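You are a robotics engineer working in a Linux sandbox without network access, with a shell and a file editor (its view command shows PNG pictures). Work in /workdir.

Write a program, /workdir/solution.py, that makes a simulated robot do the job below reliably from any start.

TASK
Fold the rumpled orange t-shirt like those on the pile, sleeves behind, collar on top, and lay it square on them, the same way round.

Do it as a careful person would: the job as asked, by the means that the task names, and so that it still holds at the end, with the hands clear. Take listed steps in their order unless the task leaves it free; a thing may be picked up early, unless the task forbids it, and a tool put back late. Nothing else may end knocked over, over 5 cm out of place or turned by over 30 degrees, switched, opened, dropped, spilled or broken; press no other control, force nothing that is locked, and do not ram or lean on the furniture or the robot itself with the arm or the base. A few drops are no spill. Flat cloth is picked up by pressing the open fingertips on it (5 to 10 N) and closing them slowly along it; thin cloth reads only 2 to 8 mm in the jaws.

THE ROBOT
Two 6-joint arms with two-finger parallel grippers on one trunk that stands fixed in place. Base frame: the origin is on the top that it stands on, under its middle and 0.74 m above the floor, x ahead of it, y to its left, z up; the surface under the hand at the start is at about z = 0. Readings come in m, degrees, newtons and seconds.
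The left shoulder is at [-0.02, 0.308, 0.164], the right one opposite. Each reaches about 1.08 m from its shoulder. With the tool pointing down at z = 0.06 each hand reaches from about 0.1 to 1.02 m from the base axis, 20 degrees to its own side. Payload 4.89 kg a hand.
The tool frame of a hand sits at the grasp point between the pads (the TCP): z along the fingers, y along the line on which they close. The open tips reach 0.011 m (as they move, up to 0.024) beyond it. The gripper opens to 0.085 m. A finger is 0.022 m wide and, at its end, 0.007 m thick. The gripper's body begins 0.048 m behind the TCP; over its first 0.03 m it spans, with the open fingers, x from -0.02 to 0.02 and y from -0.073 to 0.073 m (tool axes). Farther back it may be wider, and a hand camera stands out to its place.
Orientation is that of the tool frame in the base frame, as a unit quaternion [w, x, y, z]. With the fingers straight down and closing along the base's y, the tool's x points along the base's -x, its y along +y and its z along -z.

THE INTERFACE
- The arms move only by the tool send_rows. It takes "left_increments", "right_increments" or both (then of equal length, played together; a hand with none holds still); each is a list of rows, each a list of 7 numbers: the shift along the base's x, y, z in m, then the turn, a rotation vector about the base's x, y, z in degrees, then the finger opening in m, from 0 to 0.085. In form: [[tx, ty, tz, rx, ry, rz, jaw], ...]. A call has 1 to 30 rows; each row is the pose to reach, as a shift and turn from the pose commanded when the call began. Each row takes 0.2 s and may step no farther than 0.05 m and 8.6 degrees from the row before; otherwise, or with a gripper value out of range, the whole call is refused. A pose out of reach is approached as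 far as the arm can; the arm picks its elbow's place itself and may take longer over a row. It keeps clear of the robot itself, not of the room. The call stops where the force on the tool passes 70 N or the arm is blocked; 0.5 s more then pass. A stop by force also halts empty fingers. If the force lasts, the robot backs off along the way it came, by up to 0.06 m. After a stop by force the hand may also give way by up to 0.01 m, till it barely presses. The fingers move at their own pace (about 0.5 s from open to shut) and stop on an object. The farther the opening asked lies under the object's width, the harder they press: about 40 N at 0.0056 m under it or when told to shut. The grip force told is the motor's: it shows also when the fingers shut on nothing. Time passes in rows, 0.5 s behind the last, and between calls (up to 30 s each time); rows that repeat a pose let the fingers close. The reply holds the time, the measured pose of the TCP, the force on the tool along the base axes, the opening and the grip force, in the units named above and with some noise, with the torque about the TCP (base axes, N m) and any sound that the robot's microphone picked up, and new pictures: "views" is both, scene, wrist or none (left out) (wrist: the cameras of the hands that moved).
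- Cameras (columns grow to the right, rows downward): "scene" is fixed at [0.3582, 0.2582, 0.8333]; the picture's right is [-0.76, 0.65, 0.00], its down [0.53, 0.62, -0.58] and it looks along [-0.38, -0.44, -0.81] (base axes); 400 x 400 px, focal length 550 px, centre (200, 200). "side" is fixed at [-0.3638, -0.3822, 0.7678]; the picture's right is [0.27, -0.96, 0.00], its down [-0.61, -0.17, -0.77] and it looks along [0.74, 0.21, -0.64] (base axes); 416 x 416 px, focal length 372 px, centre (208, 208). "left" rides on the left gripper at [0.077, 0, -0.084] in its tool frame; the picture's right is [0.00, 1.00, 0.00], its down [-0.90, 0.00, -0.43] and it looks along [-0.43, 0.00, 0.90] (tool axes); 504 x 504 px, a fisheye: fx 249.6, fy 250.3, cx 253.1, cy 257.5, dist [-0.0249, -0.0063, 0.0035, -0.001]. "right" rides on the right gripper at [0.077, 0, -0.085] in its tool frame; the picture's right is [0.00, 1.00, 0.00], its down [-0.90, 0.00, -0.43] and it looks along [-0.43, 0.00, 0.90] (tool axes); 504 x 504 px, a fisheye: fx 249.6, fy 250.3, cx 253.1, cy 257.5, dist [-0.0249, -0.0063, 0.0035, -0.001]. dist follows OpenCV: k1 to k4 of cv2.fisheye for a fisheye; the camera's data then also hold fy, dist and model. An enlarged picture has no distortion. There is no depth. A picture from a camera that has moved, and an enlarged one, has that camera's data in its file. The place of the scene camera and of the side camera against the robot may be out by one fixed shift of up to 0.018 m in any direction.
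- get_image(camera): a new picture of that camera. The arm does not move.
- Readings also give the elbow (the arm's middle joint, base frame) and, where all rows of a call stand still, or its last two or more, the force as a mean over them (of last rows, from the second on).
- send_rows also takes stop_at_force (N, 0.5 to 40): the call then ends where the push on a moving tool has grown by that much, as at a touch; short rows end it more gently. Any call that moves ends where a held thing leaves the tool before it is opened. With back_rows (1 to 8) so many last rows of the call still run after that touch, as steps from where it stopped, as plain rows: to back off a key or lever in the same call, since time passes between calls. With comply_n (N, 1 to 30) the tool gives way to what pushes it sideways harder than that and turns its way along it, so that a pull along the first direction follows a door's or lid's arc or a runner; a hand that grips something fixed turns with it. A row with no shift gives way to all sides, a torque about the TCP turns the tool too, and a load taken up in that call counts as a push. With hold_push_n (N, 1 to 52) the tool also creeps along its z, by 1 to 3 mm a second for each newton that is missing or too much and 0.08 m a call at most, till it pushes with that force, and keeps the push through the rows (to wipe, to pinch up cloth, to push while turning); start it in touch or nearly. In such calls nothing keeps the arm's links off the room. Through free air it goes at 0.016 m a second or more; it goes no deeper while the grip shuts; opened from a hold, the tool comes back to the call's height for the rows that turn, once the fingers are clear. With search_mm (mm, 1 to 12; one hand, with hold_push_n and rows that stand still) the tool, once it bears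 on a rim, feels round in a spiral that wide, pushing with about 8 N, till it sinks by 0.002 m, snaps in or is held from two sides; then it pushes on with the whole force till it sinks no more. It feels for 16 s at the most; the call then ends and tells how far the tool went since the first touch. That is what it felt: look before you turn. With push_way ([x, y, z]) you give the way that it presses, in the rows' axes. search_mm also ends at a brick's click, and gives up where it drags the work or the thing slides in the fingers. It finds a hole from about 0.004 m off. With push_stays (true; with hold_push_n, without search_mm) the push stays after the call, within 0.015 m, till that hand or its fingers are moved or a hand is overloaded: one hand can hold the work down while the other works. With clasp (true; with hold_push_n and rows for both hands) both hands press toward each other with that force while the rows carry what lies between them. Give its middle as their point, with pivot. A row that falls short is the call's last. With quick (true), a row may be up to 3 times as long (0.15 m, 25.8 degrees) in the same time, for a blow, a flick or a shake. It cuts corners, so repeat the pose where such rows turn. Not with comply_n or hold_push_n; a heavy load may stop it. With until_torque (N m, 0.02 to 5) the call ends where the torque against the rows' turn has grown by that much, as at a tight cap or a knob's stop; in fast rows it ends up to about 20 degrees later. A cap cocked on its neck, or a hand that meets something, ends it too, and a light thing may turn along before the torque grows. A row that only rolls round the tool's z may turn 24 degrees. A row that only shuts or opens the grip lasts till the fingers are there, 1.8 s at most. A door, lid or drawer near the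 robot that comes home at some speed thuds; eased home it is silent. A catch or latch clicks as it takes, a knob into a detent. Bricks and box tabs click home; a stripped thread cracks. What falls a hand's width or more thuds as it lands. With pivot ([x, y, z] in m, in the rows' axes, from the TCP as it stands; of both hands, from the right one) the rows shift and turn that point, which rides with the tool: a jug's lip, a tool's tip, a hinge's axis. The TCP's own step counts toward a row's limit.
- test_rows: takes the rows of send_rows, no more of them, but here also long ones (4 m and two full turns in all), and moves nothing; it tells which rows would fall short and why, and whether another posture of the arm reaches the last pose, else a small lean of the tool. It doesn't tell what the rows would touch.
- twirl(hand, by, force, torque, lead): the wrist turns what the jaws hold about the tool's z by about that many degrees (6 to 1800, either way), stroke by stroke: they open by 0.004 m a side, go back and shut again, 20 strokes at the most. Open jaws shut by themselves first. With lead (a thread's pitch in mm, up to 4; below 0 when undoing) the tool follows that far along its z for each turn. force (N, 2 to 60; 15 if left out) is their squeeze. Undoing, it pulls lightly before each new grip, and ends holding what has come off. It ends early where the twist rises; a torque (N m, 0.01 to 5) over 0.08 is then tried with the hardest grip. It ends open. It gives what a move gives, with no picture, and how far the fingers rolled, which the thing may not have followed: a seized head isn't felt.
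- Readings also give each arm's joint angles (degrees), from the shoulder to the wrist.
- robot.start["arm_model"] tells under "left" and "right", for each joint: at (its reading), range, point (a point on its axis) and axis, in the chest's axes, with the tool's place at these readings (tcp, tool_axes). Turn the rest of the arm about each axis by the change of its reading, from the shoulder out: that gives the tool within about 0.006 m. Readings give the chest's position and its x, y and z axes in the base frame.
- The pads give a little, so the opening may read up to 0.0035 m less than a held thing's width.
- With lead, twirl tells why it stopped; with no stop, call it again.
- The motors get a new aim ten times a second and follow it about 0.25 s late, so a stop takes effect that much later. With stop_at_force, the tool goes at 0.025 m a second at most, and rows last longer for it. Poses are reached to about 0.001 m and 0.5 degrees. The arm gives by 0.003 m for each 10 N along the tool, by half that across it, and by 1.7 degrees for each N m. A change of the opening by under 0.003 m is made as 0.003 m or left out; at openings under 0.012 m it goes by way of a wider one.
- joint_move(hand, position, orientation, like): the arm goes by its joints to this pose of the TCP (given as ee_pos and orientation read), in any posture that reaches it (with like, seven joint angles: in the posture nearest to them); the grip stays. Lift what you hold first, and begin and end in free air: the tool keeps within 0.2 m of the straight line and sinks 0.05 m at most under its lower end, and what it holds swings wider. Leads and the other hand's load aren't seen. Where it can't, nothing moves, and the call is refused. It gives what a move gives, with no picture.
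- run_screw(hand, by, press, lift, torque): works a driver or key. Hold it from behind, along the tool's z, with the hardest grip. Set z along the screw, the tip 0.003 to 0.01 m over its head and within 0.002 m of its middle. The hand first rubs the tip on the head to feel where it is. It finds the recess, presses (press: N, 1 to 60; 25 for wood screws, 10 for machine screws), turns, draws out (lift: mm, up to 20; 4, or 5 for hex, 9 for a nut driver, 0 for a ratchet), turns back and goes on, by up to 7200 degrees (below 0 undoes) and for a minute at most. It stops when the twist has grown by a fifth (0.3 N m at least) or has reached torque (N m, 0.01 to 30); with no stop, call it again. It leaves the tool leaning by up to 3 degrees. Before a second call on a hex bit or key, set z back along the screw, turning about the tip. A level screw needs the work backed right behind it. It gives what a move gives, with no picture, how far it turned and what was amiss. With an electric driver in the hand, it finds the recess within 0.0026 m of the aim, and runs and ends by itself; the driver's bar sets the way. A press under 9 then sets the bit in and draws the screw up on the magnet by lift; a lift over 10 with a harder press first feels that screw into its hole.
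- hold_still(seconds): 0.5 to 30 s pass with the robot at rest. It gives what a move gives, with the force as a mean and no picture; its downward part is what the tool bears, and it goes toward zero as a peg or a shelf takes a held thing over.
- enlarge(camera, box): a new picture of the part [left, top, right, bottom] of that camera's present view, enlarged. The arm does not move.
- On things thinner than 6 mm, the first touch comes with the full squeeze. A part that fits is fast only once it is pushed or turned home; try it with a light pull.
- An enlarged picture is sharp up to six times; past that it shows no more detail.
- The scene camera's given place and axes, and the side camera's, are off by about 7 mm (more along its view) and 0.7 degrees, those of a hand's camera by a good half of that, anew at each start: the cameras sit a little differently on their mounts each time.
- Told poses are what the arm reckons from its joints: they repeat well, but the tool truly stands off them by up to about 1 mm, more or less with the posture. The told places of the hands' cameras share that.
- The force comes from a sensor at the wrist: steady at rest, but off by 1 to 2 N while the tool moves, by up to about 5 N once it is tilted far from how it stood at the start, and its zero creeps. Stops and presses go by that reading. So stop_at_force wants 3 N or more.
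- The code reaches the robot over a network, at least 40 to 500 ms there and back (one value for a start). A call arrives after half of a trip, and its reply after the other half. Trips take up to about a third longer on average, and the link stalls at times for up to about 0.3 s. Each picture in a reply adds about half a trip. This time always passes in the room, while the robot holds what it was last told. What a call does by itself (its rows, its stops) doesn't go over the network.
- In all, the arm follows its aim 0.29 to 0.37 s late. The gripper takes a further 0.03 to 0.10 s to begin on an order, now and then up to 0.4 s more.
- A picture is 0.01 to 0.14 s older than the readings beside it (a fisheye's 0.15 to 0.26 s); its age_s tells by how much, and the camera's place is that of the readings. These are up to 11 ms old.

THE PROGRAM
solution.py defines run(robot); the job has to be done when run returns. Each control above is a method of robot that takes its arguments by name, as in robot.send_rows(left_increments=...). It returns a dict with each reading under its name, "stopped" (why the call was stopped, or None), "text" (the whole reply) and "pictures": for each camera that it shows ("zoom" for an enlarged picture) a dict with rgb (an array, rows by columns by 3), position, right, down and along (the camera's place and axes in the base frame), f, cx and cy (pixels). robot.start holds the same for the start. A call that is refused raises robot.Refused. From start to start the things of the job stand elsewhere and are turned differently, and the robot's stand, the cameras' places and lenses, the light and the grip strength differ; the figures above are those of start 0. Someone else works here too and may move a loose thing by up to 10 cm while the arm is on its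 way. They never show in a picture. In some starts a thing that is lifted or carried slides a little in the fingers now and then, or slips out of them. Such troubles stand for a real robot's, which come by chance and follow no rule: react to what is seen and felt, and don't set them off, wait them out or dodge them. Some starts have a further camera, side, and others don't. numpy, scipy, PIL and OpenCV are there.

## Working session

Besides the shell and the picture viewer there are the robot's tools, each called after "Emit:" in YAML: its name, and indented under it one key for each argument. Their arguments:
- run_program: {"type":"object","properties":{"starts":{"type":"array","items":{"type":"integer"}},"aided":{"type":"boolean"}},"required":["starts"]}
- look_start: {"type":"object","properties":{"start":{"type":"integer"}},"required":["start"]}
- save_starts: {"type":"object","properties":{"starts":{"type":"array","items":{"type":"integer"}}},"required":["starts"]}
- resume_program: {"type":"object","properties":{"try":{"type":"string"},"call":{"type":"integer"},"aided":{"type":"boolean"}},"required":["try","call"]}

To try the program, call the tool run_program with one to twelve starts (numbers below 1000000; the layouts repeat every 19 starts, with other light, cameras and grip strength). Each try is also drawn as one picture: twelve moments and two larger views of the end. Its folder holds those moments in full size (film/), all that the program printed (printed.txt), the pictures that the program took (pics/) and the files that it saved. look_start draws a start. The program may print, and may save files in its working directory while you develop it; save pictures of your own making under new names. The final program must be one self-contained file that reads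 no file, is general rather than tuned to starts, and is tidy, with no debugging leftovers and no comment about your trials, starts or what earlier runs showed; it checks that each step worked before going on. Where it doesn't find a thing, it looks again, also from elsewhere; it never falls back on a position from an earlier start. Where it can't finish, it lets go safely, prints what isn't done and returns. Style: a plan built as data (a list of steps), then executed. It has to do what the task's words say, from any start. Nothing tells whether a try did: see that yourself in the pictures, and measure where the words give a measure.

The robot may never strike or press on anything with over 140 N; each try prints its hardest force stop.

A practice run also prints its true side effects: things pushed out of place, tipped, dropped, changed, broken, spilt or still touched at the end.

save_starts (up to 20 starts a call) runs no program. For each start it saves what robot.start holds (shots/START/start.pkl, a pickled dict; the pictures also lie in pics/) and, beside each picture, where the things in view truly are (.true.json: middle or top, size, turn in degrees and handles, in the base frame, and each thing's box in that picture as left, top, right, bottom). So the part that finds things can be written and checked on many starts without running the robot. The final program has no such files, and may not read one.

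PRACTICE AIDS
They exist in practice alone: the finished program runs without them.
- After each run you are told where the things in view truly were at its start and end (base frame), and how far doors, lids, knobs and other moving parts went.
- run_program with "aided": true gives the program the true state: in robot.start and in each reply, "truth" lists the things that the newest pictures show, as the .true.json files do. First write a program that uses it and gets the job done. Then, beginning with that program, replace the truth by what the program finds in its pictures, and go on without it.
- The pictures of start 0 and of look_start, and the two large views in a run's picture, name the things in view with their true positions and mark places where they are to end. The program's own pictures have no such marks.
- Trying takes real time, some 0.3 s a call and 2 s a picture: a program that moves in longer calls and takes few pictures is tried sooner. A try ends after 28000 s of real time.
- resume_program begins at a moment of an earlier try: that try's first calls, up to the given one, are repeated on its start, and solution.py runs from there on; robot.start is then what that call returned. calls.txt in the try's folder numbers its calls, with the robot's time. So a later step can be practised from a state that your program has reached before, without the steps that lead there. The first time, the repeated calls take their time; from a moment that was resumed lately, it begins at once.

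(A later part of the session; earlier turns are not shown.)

View /workdir/v/a.png

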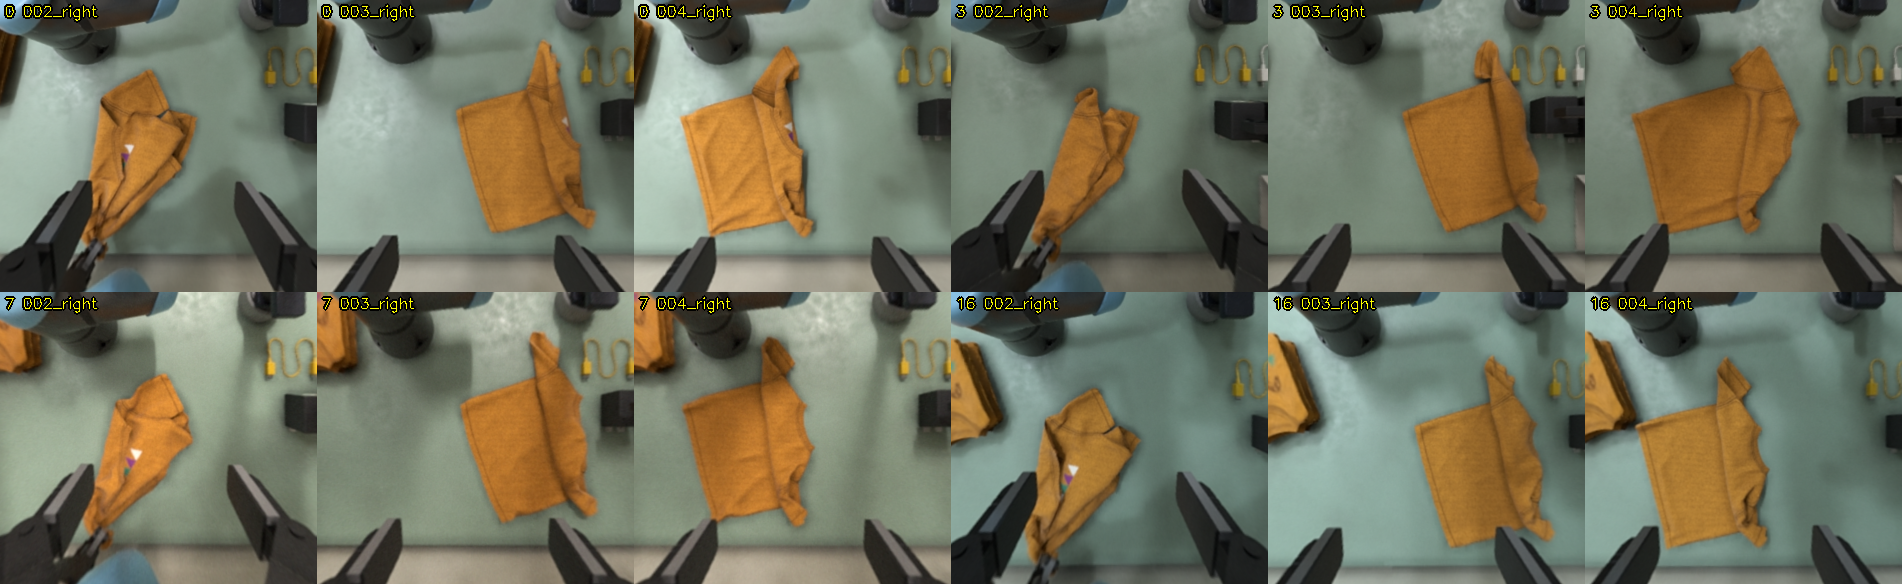

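```bash
cd /workdir; ls; cat mk.sh; wc -l src/* dev/*; cat src/a_head.py src/b_arm.py
```

```text
dev
grid.py
last.sh
mk.sh
mont.py
pics
runs
shots
solution.py
src
start0
v
#!/bin/bash
# usage: mk.sh exp  -> solution.py from src + dev/exp.py + dev/tail.py
cd /workdir; cat src/[a-y]_*.py dev/$1.py dev/tail.py > solution.py
   38 src/a_head.py
  101 src/b_arm.py
  239 src/c_move.py
   37 dev/cam.py
   13 dev/e1.py
   12 dev/e2.py
   25 dev/e3.py
    8 dev/e4.py
   67 dev/e5.py
   55 dev/e6.py
  109 dev/e7.py
   24 dev/fake.py
   27 dev/kin.py
   96 dev/lib0.py
   37 dev/tail.py
  888 total
"""Fold the rumpled orange t-shirt like those on the pile and lay it square on top of them.

Lengths are in metres and angles in degrees, in the robot's base frame.
"""
from dataclasses import dataclass, field, replace

import cv2
import numpy as np
from scipy import ndimage
from scipy.optimize import least_squares
from scipy.spatial.transform import Rotation

HANDS = ("left", "right")


class Setback(Exception):
    """A step did not turn out as it should."""


def unit(v):
    return np.asarray(v, float) / np.linalg.norm(v)


def heading(v):
    return float(np.degrees(np.arctan2(v[1], v[0])))


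def toward(angle):
    return np.array([np.cos(np.radians(angle)), np.sin(np.radians(angle))])


def nearest_turn(angle, reference, period=360):
    return (angle - reference + period / 2) % period - period / 2 + reference


def at(xy, z):
    return np.array([xy[0], xy[1], z], float)


# ---------------------------------------------------------------- the arms' shape

SHOULDER = np.array([0.06, -0.42, 0.164])    # of the right arm; the left one is its mirror image
UPPER_ARM, FOREARM = 0.425, 0.392
TIP = 0.0225                                 # from the TCP to the fingertips
UP = np.array([0.0, 0.0, 1.0])
LINKS = ("base", "shoulder", "upper", "elbow", "fore", "wrist1", "wrist2",
         "hand", "knuckles", "camera", "box", "fingers")
RADII = np.array([0.072, 0.062, 0.055, 0.062, 0.048, 0.052, 0.048, 0.042, 0.022, 0.03, 0.025, 0.012])
OWN_GAPS = (("base", "wrist1", 0.14), ("base", "fore", 0.145), ("base", "knuckles", 0.13),
            ("base", "fingers", 0.125), ("base", "camera", 0.10), ("upper", "knuckles", 0.115),
            ("upper", "camera", 0.10), ("upper", "hand", 0.135), ("upper", "box", 0.105),
            ("shoulder", "camera", 0.087), ("shoulder", "wrist2", 0.13), ("shoulder", "fore", 0.147),
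            ("shoulder", "knuckles", 0.097), ("shoulder", "fingers", 0.115))
MAST = np.array([[[0, 0, 0], [0, 0, 0.07]], [[-0.08, 0, 0.1], [0.04, 0, 0.1]], [[0, 0, 0.1], [-0.12, 0, 0.9]]])
MAST_RADII = np.array([0.045, 0.032, 0.025])


def attitude(yaw, lean):
    """Tool orientations: fingers down, turned by yaw, then leant toward the level vector lean (its length the angle)."""
    yaw, lean = np.atleast_1d(yaw), np.atleast_2d(lean)
    tilt = Rotation.from_rotvec(np.c_[lean[:, 1], -lean[:, 0], np.zeros(len(lean))], degrees=True)
    return tilt * Rotation.from_rotvec(np.outer(yaw, UP), degrees=True) * Rotation.from_quat([0, 1, 0, 0])


def arm_shape(hand, tips, yaws, leans):
    """The links' centre lines (poses, links, 2, 3), the room left to the joints' limits and the arm's heading."""
    mirror = np.array([1, -1 if hand == "left" else 1, 1])
    axes = attitude(yaws, leans).as_matrix()
    x, y, z = (axes[:, :, k] * mirror for k in range(3))
    tcp = tips * mirror - TIP * z
    wrist = tcp - 0.242 * z
    radius = np.linalg.norm((wrist - SHOULDER)[:, :2], axis=1)
    swing = np.arctan2(*(wrist - SHOULDER)[:, 1::-1].T) - np.arcsin(np.minimum(0.134 / radius, 1))
    ahead = np.c_[np.cos(swing), np.sin(swing), 0 * swing]
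    aside = np.cross(UP, ahead)
    bend = np.cross(z, aside)
    bend /= np.linalg.norm(bend, axis=1, keepdims=True)
    fifth = wrist - 0.1 * bend
    fourth = fifth - 0.127 * aside
    out, rise = ((fourth - SHOULDER) * ahead).sum(1), fourth[:, 2] - SHOULDER[2]
    reach = np.hypot(out, rise)
    knee = np.arccos(np.clip((reach ** 2 - UPPER_ARM ** 2 - FOREARM ** 2) / (2 * UPPER_ARM * FOREARM), -1, 1))
    lift = np.arctan2(out, rise) - np.arctan2(FOREARM * np.sin(knee), UPPER_ARM + FOREARM * np.cos(knee))
    root = SHOULDER + 0 * ahead
    elbow = root + UPPER_ARM * (np.sin(lift)[:, None] * ahead + np.cos(lift)[:, None] * UP)
    box = tcp - 0.1 * z - 0.045 * x
    lines = np.array([(root * [1, 1, 0], root), (root, root + 0.16 * aside),
                      (root + 0.138 * aside, elbow + 0.138 * aside), (elbow + 0.16 * aside, elbow - 0.01 * aside),
                      (elbow + 0.007 * aside, fourth), (fourth - 0.02 * aside, fifth), (fifth - 0.02 * bend, wrist),
                      (wrist - 0.02 * z, tcp - 0.075 * z), (tcp - 0.06 * z + 0.05 * y, tcp - 0.06 * z - 0.05 * y),
                      (tcp - 0.11 * z + 0.03 * x, tcp - 0.09 * z + 0.085 * x), (box, box),
                      (tcp - 0.075 * z, tcp + 0.012 * z)]).transpose(2, 0, 1, 3)
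    swing = np.degrees(swing) * mirror[1]
    roll = np.degrees(np.arctan2(-(x * np.cross(z, bend)).sum(1), -(x * bend).sum(1))) * mirror[1]
    roll = np.abs(nearest_turn(roll, swing - yaws))
    room = np.min([radius - 0.15, UPPER_ARM + FOREARM - 0.004 - reach, reach - 0.12, (172 - roll) / 400], axis=0)
    return lines * mirror, room, swing


def gap(one, other):
    """The distance between line segments (..., 2, 3)."""
    u, v = one[..., 1, :] - one[..., 0, :], other[..., 1, :] - other[..., 0, :]
    w = one[..., 0, :] - other[..., 0, :]
    uu, uv, vv, uw, vw = (np.einsum("...k,...k", a, b) for a, b in ((u, u), (u, v), (v, v), (u, w), (v, w)))
    s = np.clip((uv * vw - vv * uw) / (uu * vv - uv * uv + 1e-12), 0, 1)
    t = np.clip((uv * s + vw) / (vv + 1e-12), 0, 1)
    s = np.clip((uv * t - uw) / (uu + 1e-12), 0, 1)
    apart = w + s[..., None] * u - t[..., None] * v
    return np.sqrt(np.einsum("...k,...k", apart, apart))


@dataclass
class Room:
    """What the arms must keep off: the wall ahead, and boxes (middle, heading, half sizes) on the table."""
    wall: float = np.inf
    boxes: dict = field(default_factory=dict)

    def clearance(self, hand, tips, yaws, leans, other):
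        """How much room each pose leaves; other holds the other arm's lines at each pose."""
        lines, room, _ = arm_shape(hand, tips, yaws, leans)
        first, second = ([LINKS.index(pair[k]) for pair in OWN_GAPS] for k in range(2))
        margins = [room, (gap(lines[:, first], lines[:, second]) - [pair[2] for pair in OWN_GAPS]).min(1)]
        outer = LINKS.index("fore")
        margins.append((gap(lines[:, outer:, None], MAST) - RADII[outer:, None] - MAST_RADII).min((1, 2)) - 0.015)
        few = slice(None, None, 1 + len(lines) // 120)
        spare = gap(lines[few, :, None], other[few, None]).min(0) - RADII[:, None] - RADII
        mine, theirs = np.nonzero(spare < max(0.2, spare.min() + 0.01))
        margins.append((gap(lines[:, mine], other[:, theirs]) - RADII[mine] - RADII[theirs]).min(1) - 0.015)
        margins.append((self.wall - lines[..., 0].max(2) - RADII).min(1) - 0.012)
        margins.append((lines[:, outer:-1, :, 2].min(2) - RADII[outer:-1]).min(1) - 0.005)
        ends = lines[:, outer:-1]
        for middle, turn, half in self.boxes.values():
            shift = ends[..., :2] - middle
            beyond = np.stack([np.abs(shift @ toward(turn)), np.abs(shift @ toward(turn + 90)), ends[..., 2]], -1) - half
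            distance = np.linalg.norm(np.maximum(beyond, 0), axis=-1) + np.minimum(beyond.max(-1), 0)
            margins.append((distance.min(2) - RADII[outer:-1]).min(1) - 0.005)
        self.margins = margins  # DEV
        return np.min(margins, axis=0)
```

```bash
cd /workdir; cat src/c_move.py; cat dev/tail.py
```

```text
# ---------------------------------------------------------------- moving

ROW_TIME, ROW_TURN, ROWS_A_CALL = 0.2, 8.0, 30
SPEED = 0.22
NODE_SPACING = 0.08
LEANS = np.array([(a, b) for a in range(-40, 41, 8) for b in range(-40, 41, 8) if np.hypot(a, b) <= 41], float)
PINCH_OPENING, PINCH_FORCE, HOVER = 0.04, 6.0, 0.07
WIDE_OPEN = 0.085


@dataclass
class Way:
    """A pose on a hand's way. Where yaw or jaw is None it stays as it is; where lean is None it is planned."""
    tip: np.ndarray
    yaw: float = None
    lean: np.ndarray = None
    jaw: float = None
    liked: tuple = (0.0, 0.0)
    speed: float = SPEED


@dataclass
class Pinch:
    """Where to take the cloth: the jaws close along the heading across, give or take slack.

    later holds the ways that the hand will go with the cloth, their yaw counted from that of the pinch.
    """
    spot: np.ndarray
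    across: float
    slack: float = 20
    height: float = 0.004
    later: list = ()
    liked: tuple = (0.0, 0.0)
    opening: float = PINCH_OPENING


class Arms:
    """Moves both arms, leaning the tools so that the links keep clear of each other and of the room."""

    def __init__(self, robot):
        self.robot = robot
        self.reading = robot.start
        self.room = Room()
        self.jaw = {hand: min(WIDE_OPEN, robot.start[hand + "_width"]) for hand in HANDS}
        self.holding = set()

    def rotation(self, hand):
        w, x, y, z = self.reading[hand + "_orientation"]
        return Rotation.from_quat([x, y, z, w])

    def pose(self, hand):
        rotation = self.rotation(hand)
        fingers = rotation.apply(UP)
        lean = fingers[:2] / max(np.hypot(*fingers[:2]), 1e-9) * np.degrees(np.arccos(min(1.0, -fingers[2])))
        yaw = heading((attitude(0, lean)[0] * attitude(0, [0, 0])[0].inv()).inv().apply(rotation.apply([-1, 0, 0])))
        tip = np.array(self.reading[hand + "_ee_pos"]) + TIP * fingers
        swing = arm_shape(hand, tip[None], [yaw], [lean])[2][0]
        return Way(tip, nearest_turn(yaw, swing), lean, self.jaw[hand])

    def tip(self, hand):
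        return self.pose(hand).tip

    def nodes(self, ways, starts):
        """Cuts the hands' ways into equally many short legs."""
        nodes = {hand: [starts[hand]] for hand in HANDS}
        for k in range(max(len(way) for way in ways.values())):
            goals = {}
            for hand in HANDS:
                last = nodes[hand][-1]
                goal = ways[hand][k] if k < len(ways.get(hand, ())) else last
                goals[hand] = replace(goal, yaw=last.yaw if goal.yaw is None else goal.yaw,
                                      jaw=last.jaw if goal.jaw is None else goal.jaw)
            lasts = {hand: nodes[hand][-1] for hand in HANDS}
            legs = max(1, *(int(np.ceil(max(np.linalg.norm(goals[h].tip - lasts[h].tip) / NODE_SPACING,
                                            abs(goals[h].yaw - lasts[h].yaw) / 35))) for h in HANDS))
            for hand in HANDS:
                last, goal = lasts[hand], goals[hand]
                for share in np.arange(1, legs + 1) / legs:
                    nodes[hand].append(replace(goal, tip=last.tip + share * (goal.tip - last.tip),
                                               yaw=last.yaw + share * (goal.yaw - last.yaw),
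                                               jaw=last.jaw + share * (goal.jaw - last.jaw),
                                               lean=goal.lean if share == 1 or goal is last else None))
        return nodes

    def best_leans(self, hand, nodes, others):
        """The smoothest leans that keep the hand's nodes clear, with their cost and the least clearance."""
        choices = [LEANS if node.lean is None else np.atleast_2d(node.lean) for node in nodes]
        which = np.repeat(np.arange(len(nodes)), [len(choice) for choice in choices])
        leans = np.vstack(choices)
        other = arm_shape(HANDS[hand == "left"], np.array([n.tip for n in others]), np.array([n.yaw for n in others]),
                          np.array([n.liked if n.lean is None else np.atleast_2d(n.lean)[0] for n in others]))[0]
        margin = self.room.clearance(hand, np.array([n.tip for n in nodes])[which],
                                     np.array([n.yaw for n in nodes])[which], leans, other[which])
        cost = (((leans - np.array([n.liked for n in nodes])[which]) / 20) ** 2).sum(1) \
            + (np.maximum(0.02 - margin, 0) / 0.01) ** 2 + (np.maximum(-margin, 0) / 0.002) ** 2
        total, back = cost[which == 0], []
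        for k in range(1, len(nodes)):
            step = total[:, None] + (((choices[k - 1][:, None] - choices[k]) / 12) ** 2).sum(2)
            back.append(step.argmin(0))
            total = step.min(0) + cost[which == k]
        picks = [total.argmin()]
        for pointers in reversed(back):
            picks.insert(0, pointers[picks[0]])
        planned = [replace(node, lean=choice[pick]) for node, choice, pick in zip(nodes, choices, picks)]
        return planned, total.min(), min(margin[which == k][pick] for k, pick in enumerate(picks))

    def plan(self, ways, starts=None):
        nodes = self.nodes(ways, starts or {hand: self.pose(hand) for hand in HANDS})
        planned, cost, least = dict(nodes), 0.0, np.inf
        for hand in ways:
            planned[hand], own_cost, own_least = self.best_leans(hand, nodes[hand], planned[HANDS[hand == "left"]])
            cost, least = cost + own_cost, min(least, own_least)
        return {hand: planned[hand] for hand in ways}, cost, least

    def move(self, ways, **options):
        """Takes the hands along their ways together."""
        planned, _, least = self.plan(ways)
        if least < -0.02:
            raise Setback("there is no clear way for the arms")
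        times = [0.0]
        for k in range(1, len(next(iter(planned.values())))):
            legs = [(nodes[k - 1], nodes[k]) for nodes in planned.values()]
            turns = [np.hypot(b.yaw - a.yaw, np.linalg.norm(b.lean - a.lean)) * 1.05 for a, b in legs]
            lengths = [(np.linalg.norm(b.tip - a.tip) + TIP * np.radians(np.linalg.norm(b.lean - a.lean))) / b.speed
                       for a, b in legs]
            times.append(times[-1] + max(0.1, *lengths, max(turns) / ROW_TURN * ROW_TIME))
        moments = np.linspace(0, times[-1], int(np.ceil(times[-1] / ROW_TIME - 1e-6)) + 1)[1:]
        rows = {}
        for hand, nodes in planned.items():
            table = np.array([[*n.tip, n.yaw, *n.lean, n.jaw] for n in nodes])
            rows[hand] = np.stack([np.interp(moments, times, column) for column in table.T], 1)
        return self.play(rows, **options)

    def play(self, rows, **options):
        """Sends rows of tip, yaw, lean and jaw, and checks that the hands got there and still hold their cloth."""
        origin = {hand: (np.array(self.reading[hand + "_ee_pos"]), self.rotation(hand)) for hand in rows}
        for first in range(0, len(next(iter(rows.values()))), ROWS_A_CALL):
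            increments = {}
            for hand, table in rows.items():
                part = table[first:first + ROWS_A_CALL]
                turns = attitude(part[:, 3], part[:, 4:6])
                places = part[:, :3] - TIP * turns.apply(UP)
                increments[hand + "_increments"] = np.c_[places - origin[hand][0],
                                                         (turns * origin[hand][1].inv()).as_rotvec(degrees=True),
                                                         np.clip(part[:, 6], 0, WIDE_OPEN)].tolist()
                origin[hand], self.jaw[hand] = (places[-1], turns[-1]), part[-1, 6]
            self.reading = self.robot.send_rows(views="none", **increments, **options)
            short = max(np.linalg.norm(origin[hand][0] - self.reading[hand + "_ee_pos"]) for hand in rows)
            if short > 0.012 and not options:
                raise Setback("an arm stopped short: " + str(self.reading["stopped"] or "out of reach"))
        return self.reading

    def free_way(self, hand, goal):
        """A way through the air to the goal: up, round the arm's own base, and down."""
        start = self.pose(hand)
        base = SHOULDER[:2] * [1, -1 if hand == "left" else 1]
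        a, b = start.tip[:2] - base, goal.tip[:2] - base
        if np.linalg.norm(a - b) < 0.02:
            return [goal]
        floor = 0.14 if np.linalg.norm(a - b) > 0.1 else min(start.tip[2], goal.tip[2]) + 0.04
        ways = []
        for share in (0.1, 0.5, 0.9):
            spot = a + share * (b - a)
            spot *= max(1, min(0.27, max(np.linalg.norm(a), np.linalg.norm(b)) + 0.05 * (share == 0.5)) / np.linalg.norm(spot)) \
                if share == 0.5 else 1
            ways.append(Way(at(base + spot, max(floor, start.tip[2] + share * (goal.tip[2] - start.tip[2]))),
                            start.yaw + share * (goal.yaw - start.yaw), jaw=goal.jaw, liked=goal.liked, speed=0.24))
        return ways + [goal]

    def travel(self, goals):
        """Brings empty hands to their goals, together where that is safe, else one after the other."""
        ways = {hand: self.free_way(hand, goal) for hand, goal in goals.items()}
        if len(ways) == 1 or self.plan(ways)[2] > -0.003:
            return self.move(ways)
        for hand in sorted(ways, key=lambda h: -self.plan({h: ways[h]})[2]):
            self.move({hand: ways[hand]})

    def choose_pinches(self, pinches):
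        """For each pinch the pose that suits it and the ways after it best."""
        starts = {hand: self.pose(hand) for hand in HANDS}
        for hand, pinch in pinches.items():
            starts[hand] = Way(at(pinch.spot, pinch.height), pinch.across - 90, np.array(pinch.liked), 0.0)
        chosen = {}
        for hand, pinch in pinches.items():
            swing = arm_shape(hand, starts[hand].tip[None], [0.0], [[0, 0]])[2][0]
            options = []
            for off in np.linspace(-pinch.slack, pinch.slack, 2 * int(pinch.slack // 25) + 3):
                for flip in (-90, 90):
                    yaw = nearest_turn(pinch.across + flip + off, swing)
                    first = replace(starts[hand], yaw=yaw, liked=pinch.liked,
                                    lean=np.outer(np.arange(-32, 33, 8), toward(yaw)))
                    ways = {h: [replace(way, yaw=(yaw if h == hand else starts[h].yaw) + (way.yaw or 0))
                                for way in p.later] or [first if h == hand else starts[h]] for h, p in pinches.items()}
                    nodes = self.nodes(ways, {**starts, hand: first})
                    keep = np.unique(np.linspace(0, len(nodes[hand]) - 1, 6).round().astype(int))
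                    planned, cost, _ = self.best_leans(hand, *([nodes[h][k] for k in keep]
                                                               for h in (hand, HANDS[hand == "left"])))
                    effort = abs(yaw - self.pose(hand).yaw) / 120 + 2 * (off / max(pinch.slack, 1)) ** 2
                    options.append((cost + effort, planned[0]))
            starts[hand] = chosen[hand] = min(options, key=lambda option: option[0])[1]
        return chosen

    def pinch(self, pinches):
        """Presses the open fingertips on the cloth and closes them; returns the hands' yaws."""
        poses = self.choose_pinches(pinches)
        ways = {}
        for hand, pose in poses.items():
            low = replace(pose, tip=pose.tip + 0.005 * UP, jaw=pinches[hand].opening, speed=0.15)
            ways[hand] = self.free_way(hand, replace(low, tip=pose.tip + HOVER * UP, speed=SPEED)) + [low]
        if len(ways) == 1 or self.plan(ways)[2] > -0.003:
            self.move(ways)
        else:
            for hand in sorted(ways, key=lambda h: -self.plan({h: ways[h]})[2]):
                self.move({hand: ways[hand]})
        rows = {}
        for hand in poses:
            pose, shut = self.pose(hand), np.array([0, 0, 0, 0, 0.25, 0.5, 0.75, 1, 1, 1])
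            rows[hand] = np.array([[*pose.tip + at(toward(pose.yaw), 0) * 0.0006 * (k % 2), pose.yaw, *pose.lean,
                                    pinches[hand].opening * (1 - share)] for k, share in enumerate(shut)])
        self.play(rows, hold_push_n=PINCH_FORCE, push_way=[0, 0, -1])
        self.holding |= set(poses)
        return {hand: pose.yaw for hand, pose in poses.items()}

    def carry(self, ways, yaws):
        """Moves hands that hold cloth; the ways' yaws count from those of the pinches."""
        return self.move({hand: [replace(w, yaw=None if w.yaw is None else yaws[hand] + w.yaw) for w in way]
                          for hand, way in ways.items()})

    def let_go(self, hands, opening=PINCH_OPENING, rise=0.08):
        """Opens the jaws, then lifts them off the cloth."""
        rows = {}
        for hand in hands:
            pose = self.pose(hand)
            rows[hand] = np.array([[*pose.tip + lift * rise * UP, pose.yaw, *pose.lean, opening]
                                   for lift in (0.005, 0.015, 0.15, 0.5, 1)])
        self.holding -= set(hands)
        self.play(rows)


# ================= development only
import builtins, pickle, re, time, traceback
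def print(*a):
    with open("log.txt","a") as f: builtins.print(*a,file=f)
class Spy:
    def __init__(s,r): s.r=r; s.start=r.start; s.Refused=r.Refused; s.n=0; s.k=0; s.truth=r.start.get('truth'); s.cpu=time.process_time()
    def __getattr__(s,name):
        f=getattr(s.r,name)
        def call(**kw):
            t0=time.time(); cpu=time.process_time()-s.cpu; rep=f(**kw); s.k+=1
            if rep.get('truth'): s.truth=rep['truth']
            if 'left_ee_pos' in rep and name!='get_image':
                n=max([len(v) for k,v in kw.items() if 'incr' in k] or [0])
                print(f"#{s.k} t={rep['t']:.1f} real={time.time()-t0:.0f} cpu={cpu:.1f} n={n}",*[f"{h[0].upper()} {np.round(rep[h+'_ee_pos'],3).tolist()} F{rep[h+'_ft_force']} w{rep[h+'_width']} g{rep[h+'_finger_force']}" for h in HANDS if h+'_increments' in kw or n==0],(rep['stopped'] or '')[:70])
                for l in rep['text'].split('\n'):
                    if not re.match(r't:|(left|right)_|chest|(left |right )?joints allow|stopped in row . .(left|right) hand.: the force on the tool ch',l): print('   !',l[:200])
            for c,p in (rep.get('pictures') or {}).items():
                s.n+=1; pickle.dump((p,rep.get('truth')),open(f'p{s.n:03d}_{c}.pkl','wb')); print(f'#{s.k} pic',s.n,c)
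            s.cpu=time.process_time()
            return rep
        return call
    def shirt(s):
        return {k:np.array(v) for t in s.truth if t['name']=='orange t-shirt' for k,v in t.items()}
_plan=Arms.plan
def _spyplan(s,*a,**k):
    r=_plan(s,*a,**k)
    if r[2]<-0.002:
        for h,ns in r[0].items():
            o=HANDS[h=='left']; on=r[0].get(o) or [s.pose(o)]*len(ns); f=lambda n:(np.array([q.tip for q in n]),np.array([q.yaw for q in n]),np.array([q.lean for q in n]))
            m=s.room.clearance(h,*f(ns),arm_shape(o,*f(on))[0]); k=m.argmin(); M=np.array(s.room.margins)[:,k]
            if m[k]<-0.002: print('   clearance %.3f'%m[k],h,f'node {k}/{len(ns)-1}',(['joint','own','mast','other','wall','table']+list(s.room.boxes))[M.argmin()],ns[k].tip.round(2),int(ns[k].yaw),ns[k].lean.round())
    return r
Arms.plan=_spyplan
def run(robot):
    try: trial(Spy(robot))
    except Exception: print(traceback.format_exc())
```

```bash
cd /workdir; cat dev/e7.py; cat dev/cam.py; cat grid.py; cat /tmp/f.py
```

```text
VARIANT=[0]
def pinch_variant(self, pinches):
    v=VARIANT[0]%3; VARIANT[0]+=1; print('pinch variant',v)
    poses = self.choose_pinches(pinches)
    print('   ',{h:(int(p.yaw),np.round(p.lean).tolist()) for h,p in poses.items()})
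    ways = {}
    for hand, pose in poses.items():
        low = replace(pose, tip=pose.tip + 0.004 * UP, jaw=pinches[hand].opening, speed=0.15)
        ways[hand] = self.free_way(hand, replace(low, tip=pose.tip + HOVER * UP, speed=SPEED)) + [low]
    if len(ways) == 1 or self.plan(ways)[2] > -0.003: self.move(ways)
    else:
        for hand in sorted(ways, key=lambda h: -self.plan({h: ways[h]})[2]): self.move({hand: ways[hand]})
    def rows(spec): return {h:np.array([[*self.pose(h).tip+[0,0,dz],self.pose(h).yaw,*self.pose(h).lean,pinches[h].opening*o] for o,dz in spec]) for h in poses}
    if v==0: self.play(rows([(1,0),(1,0),(1,0),(0,0)]),hold_push_n=6,push_way=[0,0,-1])
    elif v==1:
        self.play(rows([(1,0),(1,0)]),hold_push_n=5,push_way=[0,0,-1])
        self.play(rows([(0,0.001)]))
    else:
        self.play(rows([(1,0),(1,0)]),hold_push_n=5,push_way=[0,0,-1])
        self.play(rows([(0.5,0.0003),(0,0.0015),(0,0.004)]))
    return {hand: pose.yaw for hand, pose in poses.items()}
Arms.pinch=pinch_variant
def park(hand):
    return Way(np.array([0.36,0.12,0.3]),0.,np.zeros(2),WIDE_OPEN) if hand=='left' else Way(np.array([0.42,-0.62,0.22]),0.,np.zeros(2),WIDE_OPEN)
def view(x=0.36,y=-0.25,z=0.34): return Way(np.array([x,y,z]),0.,np.array([-8.,0]),WIDE_OPEN)
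def trial(robot,fake=False):
    a=Arms(robot); T=robot.shirt(); seed=int(round(T['centre'][0]*1000)); VARIANT[0]={213:0,122:1,241:2,217:0}.get(seed,0)
    W=0.65 if T['centre'][0]>0.235 else 0.60
    a.room.wall=W; edge=0.06 if W>0.62 else -0.04
    a.room.boxes['devices']=(np.array([W-0.32,edge+0.05+0.3]),0,np.array([0.06,0.3,0.09]))
    a.room.boxes['chart']=(np.array([W-0.1,edge+0.15+0.3]),0,np.array([0.1,0.3,0.25]))
    a.travel({'right':view(0.27,-0.62,0.3)}); robot.get_image(camera='right')
    pile=max([t for t in robot.truth if 'folded' in t['name']] or [dict(centre=[0.15,-0.65,0.05],yaw=-90)],key=lambda t:t['centre'][2]); pc=np.array(pile['centre'][:2]); pa=pile['yaw']+90
    a.room.boxes['pile']=(pc,pa,np.array([0.115,0.095,0.065]))
    def look():
        a.travel({'left':park('left'),'right':view()}); robot.get_image(camera='right'); T=robot.shirt(); print('   ',T['own_corners'].tolist(),T['neck'],T['top_z']); return T
    a.travel({'right':Way(np.array([0.38,-0.76,0.2]),0.,np.zeros(2))})
    A=T['own_corners'][3][:2]; rot=nearest_turn(heading(T['neck']-T['centre'])-187,0)
    land=np.array([0.16,-0.12]); end=np.array([W-0.07,-0.38]); D=heading(end-land)
    turn=D+89-rot
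    spot=A+0.0057*toward(rot+225)
    later=[Way(at(A,0.18),0),Way(at(land-0.02*toward(D),0.48),turn),Way(at(land+0.03*toward(D),0.41),turn),Way(at(end,0.05),turn)]
    y=a.pinch({'left':Pinch(spot,rot+90,slack=1,later=later)})
    a.carry({'left':later},y)
    a.travel({'right':view(0.25,-0.24,0.3)})
    robot.get_image(camera='right'); T=robot.shirt()
    B=T['own_corners'][2][:2] if not fake else land+[0.0,-0.05]
    f0=np.array([W-0.05,-0.27]); e0=toward(15)
    upR=[Way(at(B,0.13),0),Way(at(f0-0.40*e0,0.36),30,np.array([-26.,0]))]
    upL=[Way(at(end,0.13),turn),Way(at(f0,0.36),turn+25)]
    y.update(a.pinch({'right':Pinch(B,D+127,slack=20,later=upR+[Way(at(f0-0.43*e0,0.33),30),Way(at([W-0.52,-0.1],0.02),30)])}))
    a.carry({'left':upL,'right':upR},y)
    r=a.pose('right')
    a.play({'right':np.array([[*(r.tip-at(0.045*e0,0)),r.yaw,*r.lean,0]])},stop_at_force=3)
    span=np.linalg.norm(a.tip('left')-a.tip('right'))-0.008; print('span',span)
    c=np.array([W-0.32,-0.05 if W<0.62 else -0.03]); phi=105; d=toward(phi); e=toward(phi-90)
    def lay(p0,p1): return [Way(at(p0+0.1*(p1-p0),0.29)),Way(at(p1,0.12)),Way(at(p1,0.015))]
    a.carry({'left':lay(f0,c+e*span/2),'right':lay(f0-span*e0,c-e*span/2)},y)
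    a.let_go(HANDS)
    T=look()
    H=sorted([p[:2] for p in T['own_corners'][:2]],key=lambda p:p[0]) if not fake else [c-0.28*d-0.16*e,c-0.28*d+0.16*e]
    w=np.linalg.norm(H[1]-H[0])
    if w<0.22: return
    eh=unit(H[1]-H[0]); dh=np.array([-eh[1],eh[0]])
    Hc=c-0.425*d; g=0.135
    def pull(p,q): return [Way(at(p+0.15*(q-p),0.06),0),Way(at(p+0.7*(q-p),0.06)),Way(at(q,0.012),phi-90-heading(eh))]
    sR,sL=H[0]+0.015*eh+0.008*dh,H[1]-0.015*eh+0.008*dh
    ways={'right':pull(sR,Hc-g*e),'left':pull(sL,Hc+g*e)}
    y=a.pinch({'right':Pinch(sR,heading(eh),slack=45,later=ways['right']),'left':Pinch(sL,heading(eh),slack=45,later=ways['left'])})
    a.carry(ways,y); a.let_go(HANDS)
    T=look()
    if fake: T=dict(own_corners=np.array([at(Hc+u*e+v*d,0) for u,v in ((-.16,0),(.16,0),(-.25,.29),(.25,.29))]),neck=at(Hc+0.405*d,0))
    C=T['own_corners'][:,:2]; H=C[:2].mean(0); N=T['neck'][:2]; L=np.linalg.norm(N-H); print('length',L)
    if L<0.37: return
    d=unit(N-H); phi=heading(d); e=toward(phi-90)
    for s in (1,-1):
        hem=max(C[:2],key=lambda p:s*(p-H)@e); cuff=max(C[2:],key=lambda p:s*(p-H)@e)
        pin={}
        for h,p,hi in (('left',cuff-s*0.012*e,0.09),('right',hem-s*0.012*e+0.012*d,0.04)):
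            u=s*(p-H)@e; r=u-0.09; goal=p-s*e*(2*r-0.03)
            pin[h]=Pinch(p,phi-90,50,later=[Way(at(p+(goal-p)*(1-np.cos(t))/2,0.012+0.006*t/np.pi+hi*np.sin(t)),0,speed=0.18) for t in np.radians([35,70,110,145,180])])
        y=a.pinch(pin); a.carry({h:p.later for h,p in pin.items()},y); a.let_go(HANDS)
        T=look()
        if not fake: C=T['own_corners'][:,:2]
    if not fake: N=T['neck'][:2]; H=C[:2].mean(0)
    d=unit(N-H); phi=heading(d); e=toward(phi-90); L=np.linalg.norm(N-H)
    pin={}
    for h,s in (('right',-1),('left',1)):
        p=N+s*0.065*e-0.015*d; goal=H+s*0.065*e+0.04*d; liked=tuple(-s*15*e)
        pin[h]=Pinch(p,phi,20,height=0.007,liked=liked,later=[Way(at(p+(goal-p)*(1-np.cos(t))/2,0.015+0.01*t/np.pi+0.11*np.sin(t)),0,speed=0.18,liked=liked) for t in np.radians([35,70,110,145,180])])
    y=a.pinch(pin); a.carry({h:p.later for h,p in pin.items()},y); a.let_go(HANDS)
    T=look()
    top=0.062; dp=toward(pa)
    if seed in (213,241):
        p=H+0.03*d; turn=nearest_turn(pa+180-phi,0)
        ways=[Way(at(p+0.03*d,0.1),0),Way(at(p+0.14*d,0.22),0),Way(at(p+0.15*d,0.31),0),Way(at([0.3,-0.6],0.31),turn),Way(at(pc-0.115*dp,0.30),turn)]
        lay=[Way(at(pc-0.09*dp,top+0.17),speed=0.12),Way(at(pc+0.02*dp,top+0.09),speed=0.12),Way(at(pc+0.07*dp,top+0.025),speed=0.1)]
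    else:
        p=H+0.18*d; turn=nearest_turn(pa+180-phi,0)
        ways=[Way(at(p-0.03*d,0.1),0),Way(at(p-0.14*d,0.22),0),Way(at(p-0.15*d,0.31),0),Way(at([0.4,-0.6],0.31),turn),Way(at(pc+0.115*dp,0.30),turn)]
        lay=[Way(at(pc+0.09*dp,top+0.17),speed=0.12),Way(at(pc-0.02*dp,top+0.09),speed=0.12),Way(at(pc-0.07*dp,top+0.025),speed=0.1)]
    y=a.pinch({'right':Pinch(p,phi,1,height=0.012,later=ways+[replace(w,yaw=turn) for w in lay],opening=0.05)})
    a.carry({'right':ways[:3]},y)
    la=Way(at(a.tip('right')[:2]+0.3*d,0.2),-75.,np.array([10.,-35]),WIDE_OPEN)
    try: a.travel({'left':la}); robot.get_image(camera='left')
    except Setback as x: print(x)
    a.carry({'right':ways[3:]},y); a.carry({'right':lay},y); a.let_go(['right'])
    a.travel({'right':view(pc[0]+0.12,pc[1],0.28)}); robot.get_image(camera='right'); T=robot.shirt(); print(T)
import numpy as np, cv2, json, pickle
def project(p, X):
    X=np.asarray(X,float); d=X-np.asarray(p['position']); 
    x,y,z=d@np.asarray(p['right']),d@np.asarray(p['down']),d@np.asarray(p['along'])
    if p.get('model')=='fisheye':
        r=np.hypot(x,y)+1e-12; th=np.arctan2(r,z); k=p['dist']
        td=th*(1+k[0]*th**2+k[1]*th**4+k[2]*th**6+k[3]*th**8)
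        u=p['cx']+p['f']*td*x/r; v=p['cy']+p['fy']*td*y/r
        u=np.where(th<1.3,u,-1e4)
    else:
        u=p['cx']+p['f']*x/z; v=p['cy']+p.get('fy',p['f'])*y/z; u=np.where(z>0.01,u,-1e4)
    return np.stack([u,v],-1)
def ray(p,uv):
    uv=np.asarray(uv,float); a=(uv[...,0]-p['cx'])/p['f']; b=(uv[...,1]-p['cy'])/p.get('fy',p['f'])
    if p.get('model')=='fisheye':
        td=np.hypot(a,b)+1e-12; th=td.copy(); k=p['dist']
        for _ in range(8): th=td/(1+k[0]*th**2+k[1]*th**4+k[2]*th**6+k[3]*th**8)
        a,b,c=a/td*np.sin(th),b/td*np.sin(th),np.cos(th)
    else: c=np.ones_like(a)
    d=a[...,None]*np.asarray(p['right'])+b[...,None]*np.asarray(p['down'])+c[...,None]*np.asarray(p['along'])
    return d/np.linalg.norm(d,axis=-1,keepdims=True)
def onplane(p,uv,z=0):
    d=ray(p,uv); o=np.asarray(p['position']); return o+d*((z-o[2])/d[...,2])[...,None]
def ortho(p,x0=-0.15,x1=0.75,y0=-1.1,y1=0.4,res=0.002,z=0,grid=True):
    xs=np.arange(x0,x1,res); ys=np.arange(y0,y1,res)
    X,Y=np.meshgrid(xs,ys,indexing='ij'); uv=project(p,np.stack([X,Y,np.full_like(X,z)],-1)).astype(np.float32)
    im=cv2.remap(np.ascontiguousarray(p['rgb'][...,::-1]),uv[...,0],uv[...,1],cv2.INTER_LINEAR)
    if grid:
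        for x in np.arange(-1,1,0.1):
            i=int(round((x-x0)/res))
            if 0<=i<im.shape[0]: im[i,::3]=255; cv2.putText(im,f'{x:.1f}',(0,i),0,.35,(0,0,255))
        for y in np.arange(-1.5,1,0.1):
            i=int(round((y-y0)/res))
            if 0<=i<im.shape[1]: im[::3,i]=255; cv2.putText(im,f'{y:.1f}',(i,10),0,.35,(0,0,255))
    return im
def load(f):
    p=json.load(open(f[:-4]+'.json')); p['rgb']=cv2.imread(f)[...,::-1].copy(); return p
import sys,glob,os; sys.path.insert(0,'dev')
from cam import *; from mont import mont
run=sys.argv[1]; pat=sys.argv[2]; cols=int(sys.argv[3]) if len(sys.argv)>3 else 6; res=float(sys.argv[4]) if len(sys.argv)>4 else 0.002
box=eval(sys.argv[5]) if len(sys.argv)>5 else (0.0,0.68,-0.62,0.08)
ims=[];l=[]
for d in sorted(glob.glob(f'runs/{run}_*'),key=lambda d:int(d.split('start')[1])):
    for pt in pat.split(','):
        for f in sorted(glob.glob(f'{d}/{pt}.pkl')):
            p=pickle.load(open(f,'rb'))[0]; ims.append(ortho(p,*box,res,z=0.005,grid=False) if p.get('model') or 'zoom' in f else cv2.resize(p['rgb'][...,::-1],(len(np.arange(box[2],box[3],res)),len(np.arange(box[0],box[1],res))))); l.append(d.split('start')[1]+' '+os.path.basename(f)[1:-4])
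cv2.imwrite('v/a.png',mont(ims,cols,None,l))
import sys,os; sys.path[:0]=['/workdir','/workdir/dev']
os.makedirs('/tmp/fk',exist_ok=True); os.chdir('/tmp/fk')
import solution as S, fake, traceback
for n in map(int,sys.argv[1:]):
    open('log.txt','w').close()
    try: S.trial(S.Spy(fake.Fake(n)),fake=True)
    except Exception: S.print(traceback.format_exc())
    print('==',n); print(open('log.txt').read().replace('F[0.0, 0.0, 0.0] ','').replace(' g0.0','').replace('   ! \n',''))
```

```bash
cd /workdir; python3 grid.py 009 'p00[2-7]_right' 6 0.0024 '(-0.02,0.68,-0.62,0.14)'; ls runs; cat runs/009_start3/log.txt; cat runs/009_start3/calls.txt | head -50
```

```text
002_start17
003_start17
004_start17
005_start17
005_start2
005_start6
005_start8
006_start17
007_start0
007_start1
007_start12
007_start13
007_start16
007_start17
007_start2
007_start4
007_start5
007_start6
007_start8
007_start9
008_start0
008_start16
008_start3
008_start7
009_start0
009_start16
009_start3
009_start7
#1 t=1.8 real=3 cpu=0.0 n=5 R [0.273, -0.62, 0.322] F[0.7, -0.3, -0.1] w0.0853 g0.1 
#2 pic 1 right
#3 t=3.9 real=3 cpu=0.0 n=5 R [0.379, -0.76, 0.222] F[-0.1, -0.3, 0.6] w0.0853 g0.1 
pinch variant 1
    {'left': (5, [0.0, 0.0])}
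#4 t=6.8 real=27 cpu=0.1 n=10 L [0.176, -0.091, 0.031] F[0.2, -0.1, 1.5] w0.04 g0.1 
#5 t=8.1 real=27 cpu=0.0 n=2 L [0.176, -0.091, 0.029] F[-0.5, -0.2, 1.2] w0.04 g0.4 
#6 t=9.1 real=23 cpu=0.0 n=1 L [0.176, -0.091, 0.03] F[-0.4, -0.5, 1.1] w0.0059 g44.8 
#7 t=15.2 real=138 cpu=0.0 n=26 L [0.524, -0.38, 0.071] F[-0.8, -0.3, 0.5] w0.0059 g45.5 
#8 t=18.5 real=48 cpu=0.0 n=12 R [0.253, -0.24, 0.322] F[0.5, 0.0, -0.7] w0.0853 g0.0 
#9 pic 2 right
pinch variant 2
    {'right': (21, [-15.0, -6.0])}
#10 t=21.5 real=39 cpu=0.1 n=9 R [0.215, -0.316, 0.03] F[0.6, -0.2, -0.4] w0.0405 g0.1 
#11 t=22.7 real=15 cpu=0.0 n=2 R [0.215, -0.316, 0.027] F[0.8, 0.0, -0.3] w0.0405 g0.1 
#12 t=28.9 real=110 cpu=0.0 n=3 R [0.214, -0.316, 0.031] F[1.2, 0.2, -1.0] w0.0041 g13.6 
#13 t=31.9 real=57 cpu=0.1 n=10 L [0.538, -0.268, 0.379] F[-0.6, -1.0, 0.3] w0.0057 g44.3 R [0.174, -0.374, 0.38] F[1.3, 0.1, -1.2] w0.0041 g13.7 
#14 t=34.5 real=32 cpu=0.0 n=1 R [0.139, -0.383, 0.38] F[3.7, 0.2, -2.1] w0.0041 g14.1 stopped in row 1 (right hand): the force on the tool changed by as muc
span 0.4257745338474108
#15 t=38.0 real=37 cpu=0.1 n=13 L [0.487, -0.007, 0.035] F[-1.7, -1.3, 3.2] w0.0057 g44.8 R [0.075, -0.108, 0.037] F[1.4, -0.3, 0.5] w0.0041 g13.9 
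#16 t=40.0 real=18 cpu=0.0 n=5 L [0.486, -0.006, 0.114] F[0.0, -1.4, 0.3] w0.0408 g0.1 R [0.074, -0.108, 0.117] F[0.2, 0.0, -0.3] w0.04 g0.0 
#17 t=43.4 real=8 cpu=0.1 n=13 L [0.36, 0.12, 0.322] F[0.4, -1.4, 0.8] w0.0853 g0.1 R [0.364, -0.25, 0.362] F[0.2, -0.2, -0.2] w0.0853 g0.1 
#18 pic 3 right
    [[0.534, -0.191, 0.003], [0.253, -0.298, 0.009], [0.079, -0.094, 0.004], [0.482, 0.015, 0.014]] [ 0.29  -0.03   0.003] 0.041
pinch variant 0
    {'right': (88, [-0.0, -8.0]), 'left': (-46, [5.0, -6.0])}
#19 t=48.2 real=10 cpu=0.4 n=15 L [0.515, -0.187, 0.03] F[-0.3, -1.2, 0.6] w0.0405 g0.0 R [0.264, -0.282, 0.03] F[0.6, -0.2, 0.4] w0.04 g0.1 
#20 t=54.6 real=51 cpu=0.0 n=4 L [0.514, -0.187, 0.027] F[-1.4, -1.6, 4.1] w0.0043 g15.0 R [0.265, -0.282, 0.027] F[3.4, 1.5, 5.2] w0.0041 g16.6 
#21 t=56.8 real=20 cpu=0.0 n=7 L [0.514, -0.422, 0.03] F[-2.5, -1.3, 0.3] w0.0041 g15.2 R [0.261, -0.496, 0.032] F[2.5, 0.2, -0.6] w0.0041 g15.5 
#22 t=58.9 real=10 cpu=0.0 n=5 L [0.515, -0.422, 0.11] F[-0.2, -0.6, -0.3] w0.04 g0.0 R [0.262, -0.496, 0.112] F[0.5, -0.3, -0.5] w0.04 g0.0 
#23 t=62.7 real=4 cpu=0.1 n=14 L [0.36, 0.12, 0.322] F[0.2, -0.8, 0.6] w0.0853 g0.2 R [0.363, -0.25, 0.363] F[0.2, -0.8, -0.4] w0.0853 g0.2 
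#24 pic 4 right
    [[0.547, -0.433, 0.002], [0.261, -0.508, 0.002], [0.093, -0.198, 0.005], [0.506, -0.226, 0.015]] [ 0.331 -0.125  0.003] 0.043
length 0.3531278097233352
1 1.8 s send_rows
2 2.0 s get_image
3 3.9 s send_rows
4 6.8 s send_rows
5 8.1 s send_rows
6 9.1 s send_rows
7 15.2 s send_rows
8 18.5 s send_rows
9 18.6 s get_image
10 21.5 s send_rows
11 22.7 s send_rows
12 28.9 s send_rows
13 31.9 s send_rows
14 34.5 s send_rows
15 38.0 s send_rows
16 40.0 s send_rows
17 43.4 s send_rows
18 43.6 s get_image
19 48.2 s send_rows
20 54.6 s send_rows
21 56.8 s send_rows
22 58.9 s send_rows
23 62.7 s send_rows
24 62.9 s get_image
```

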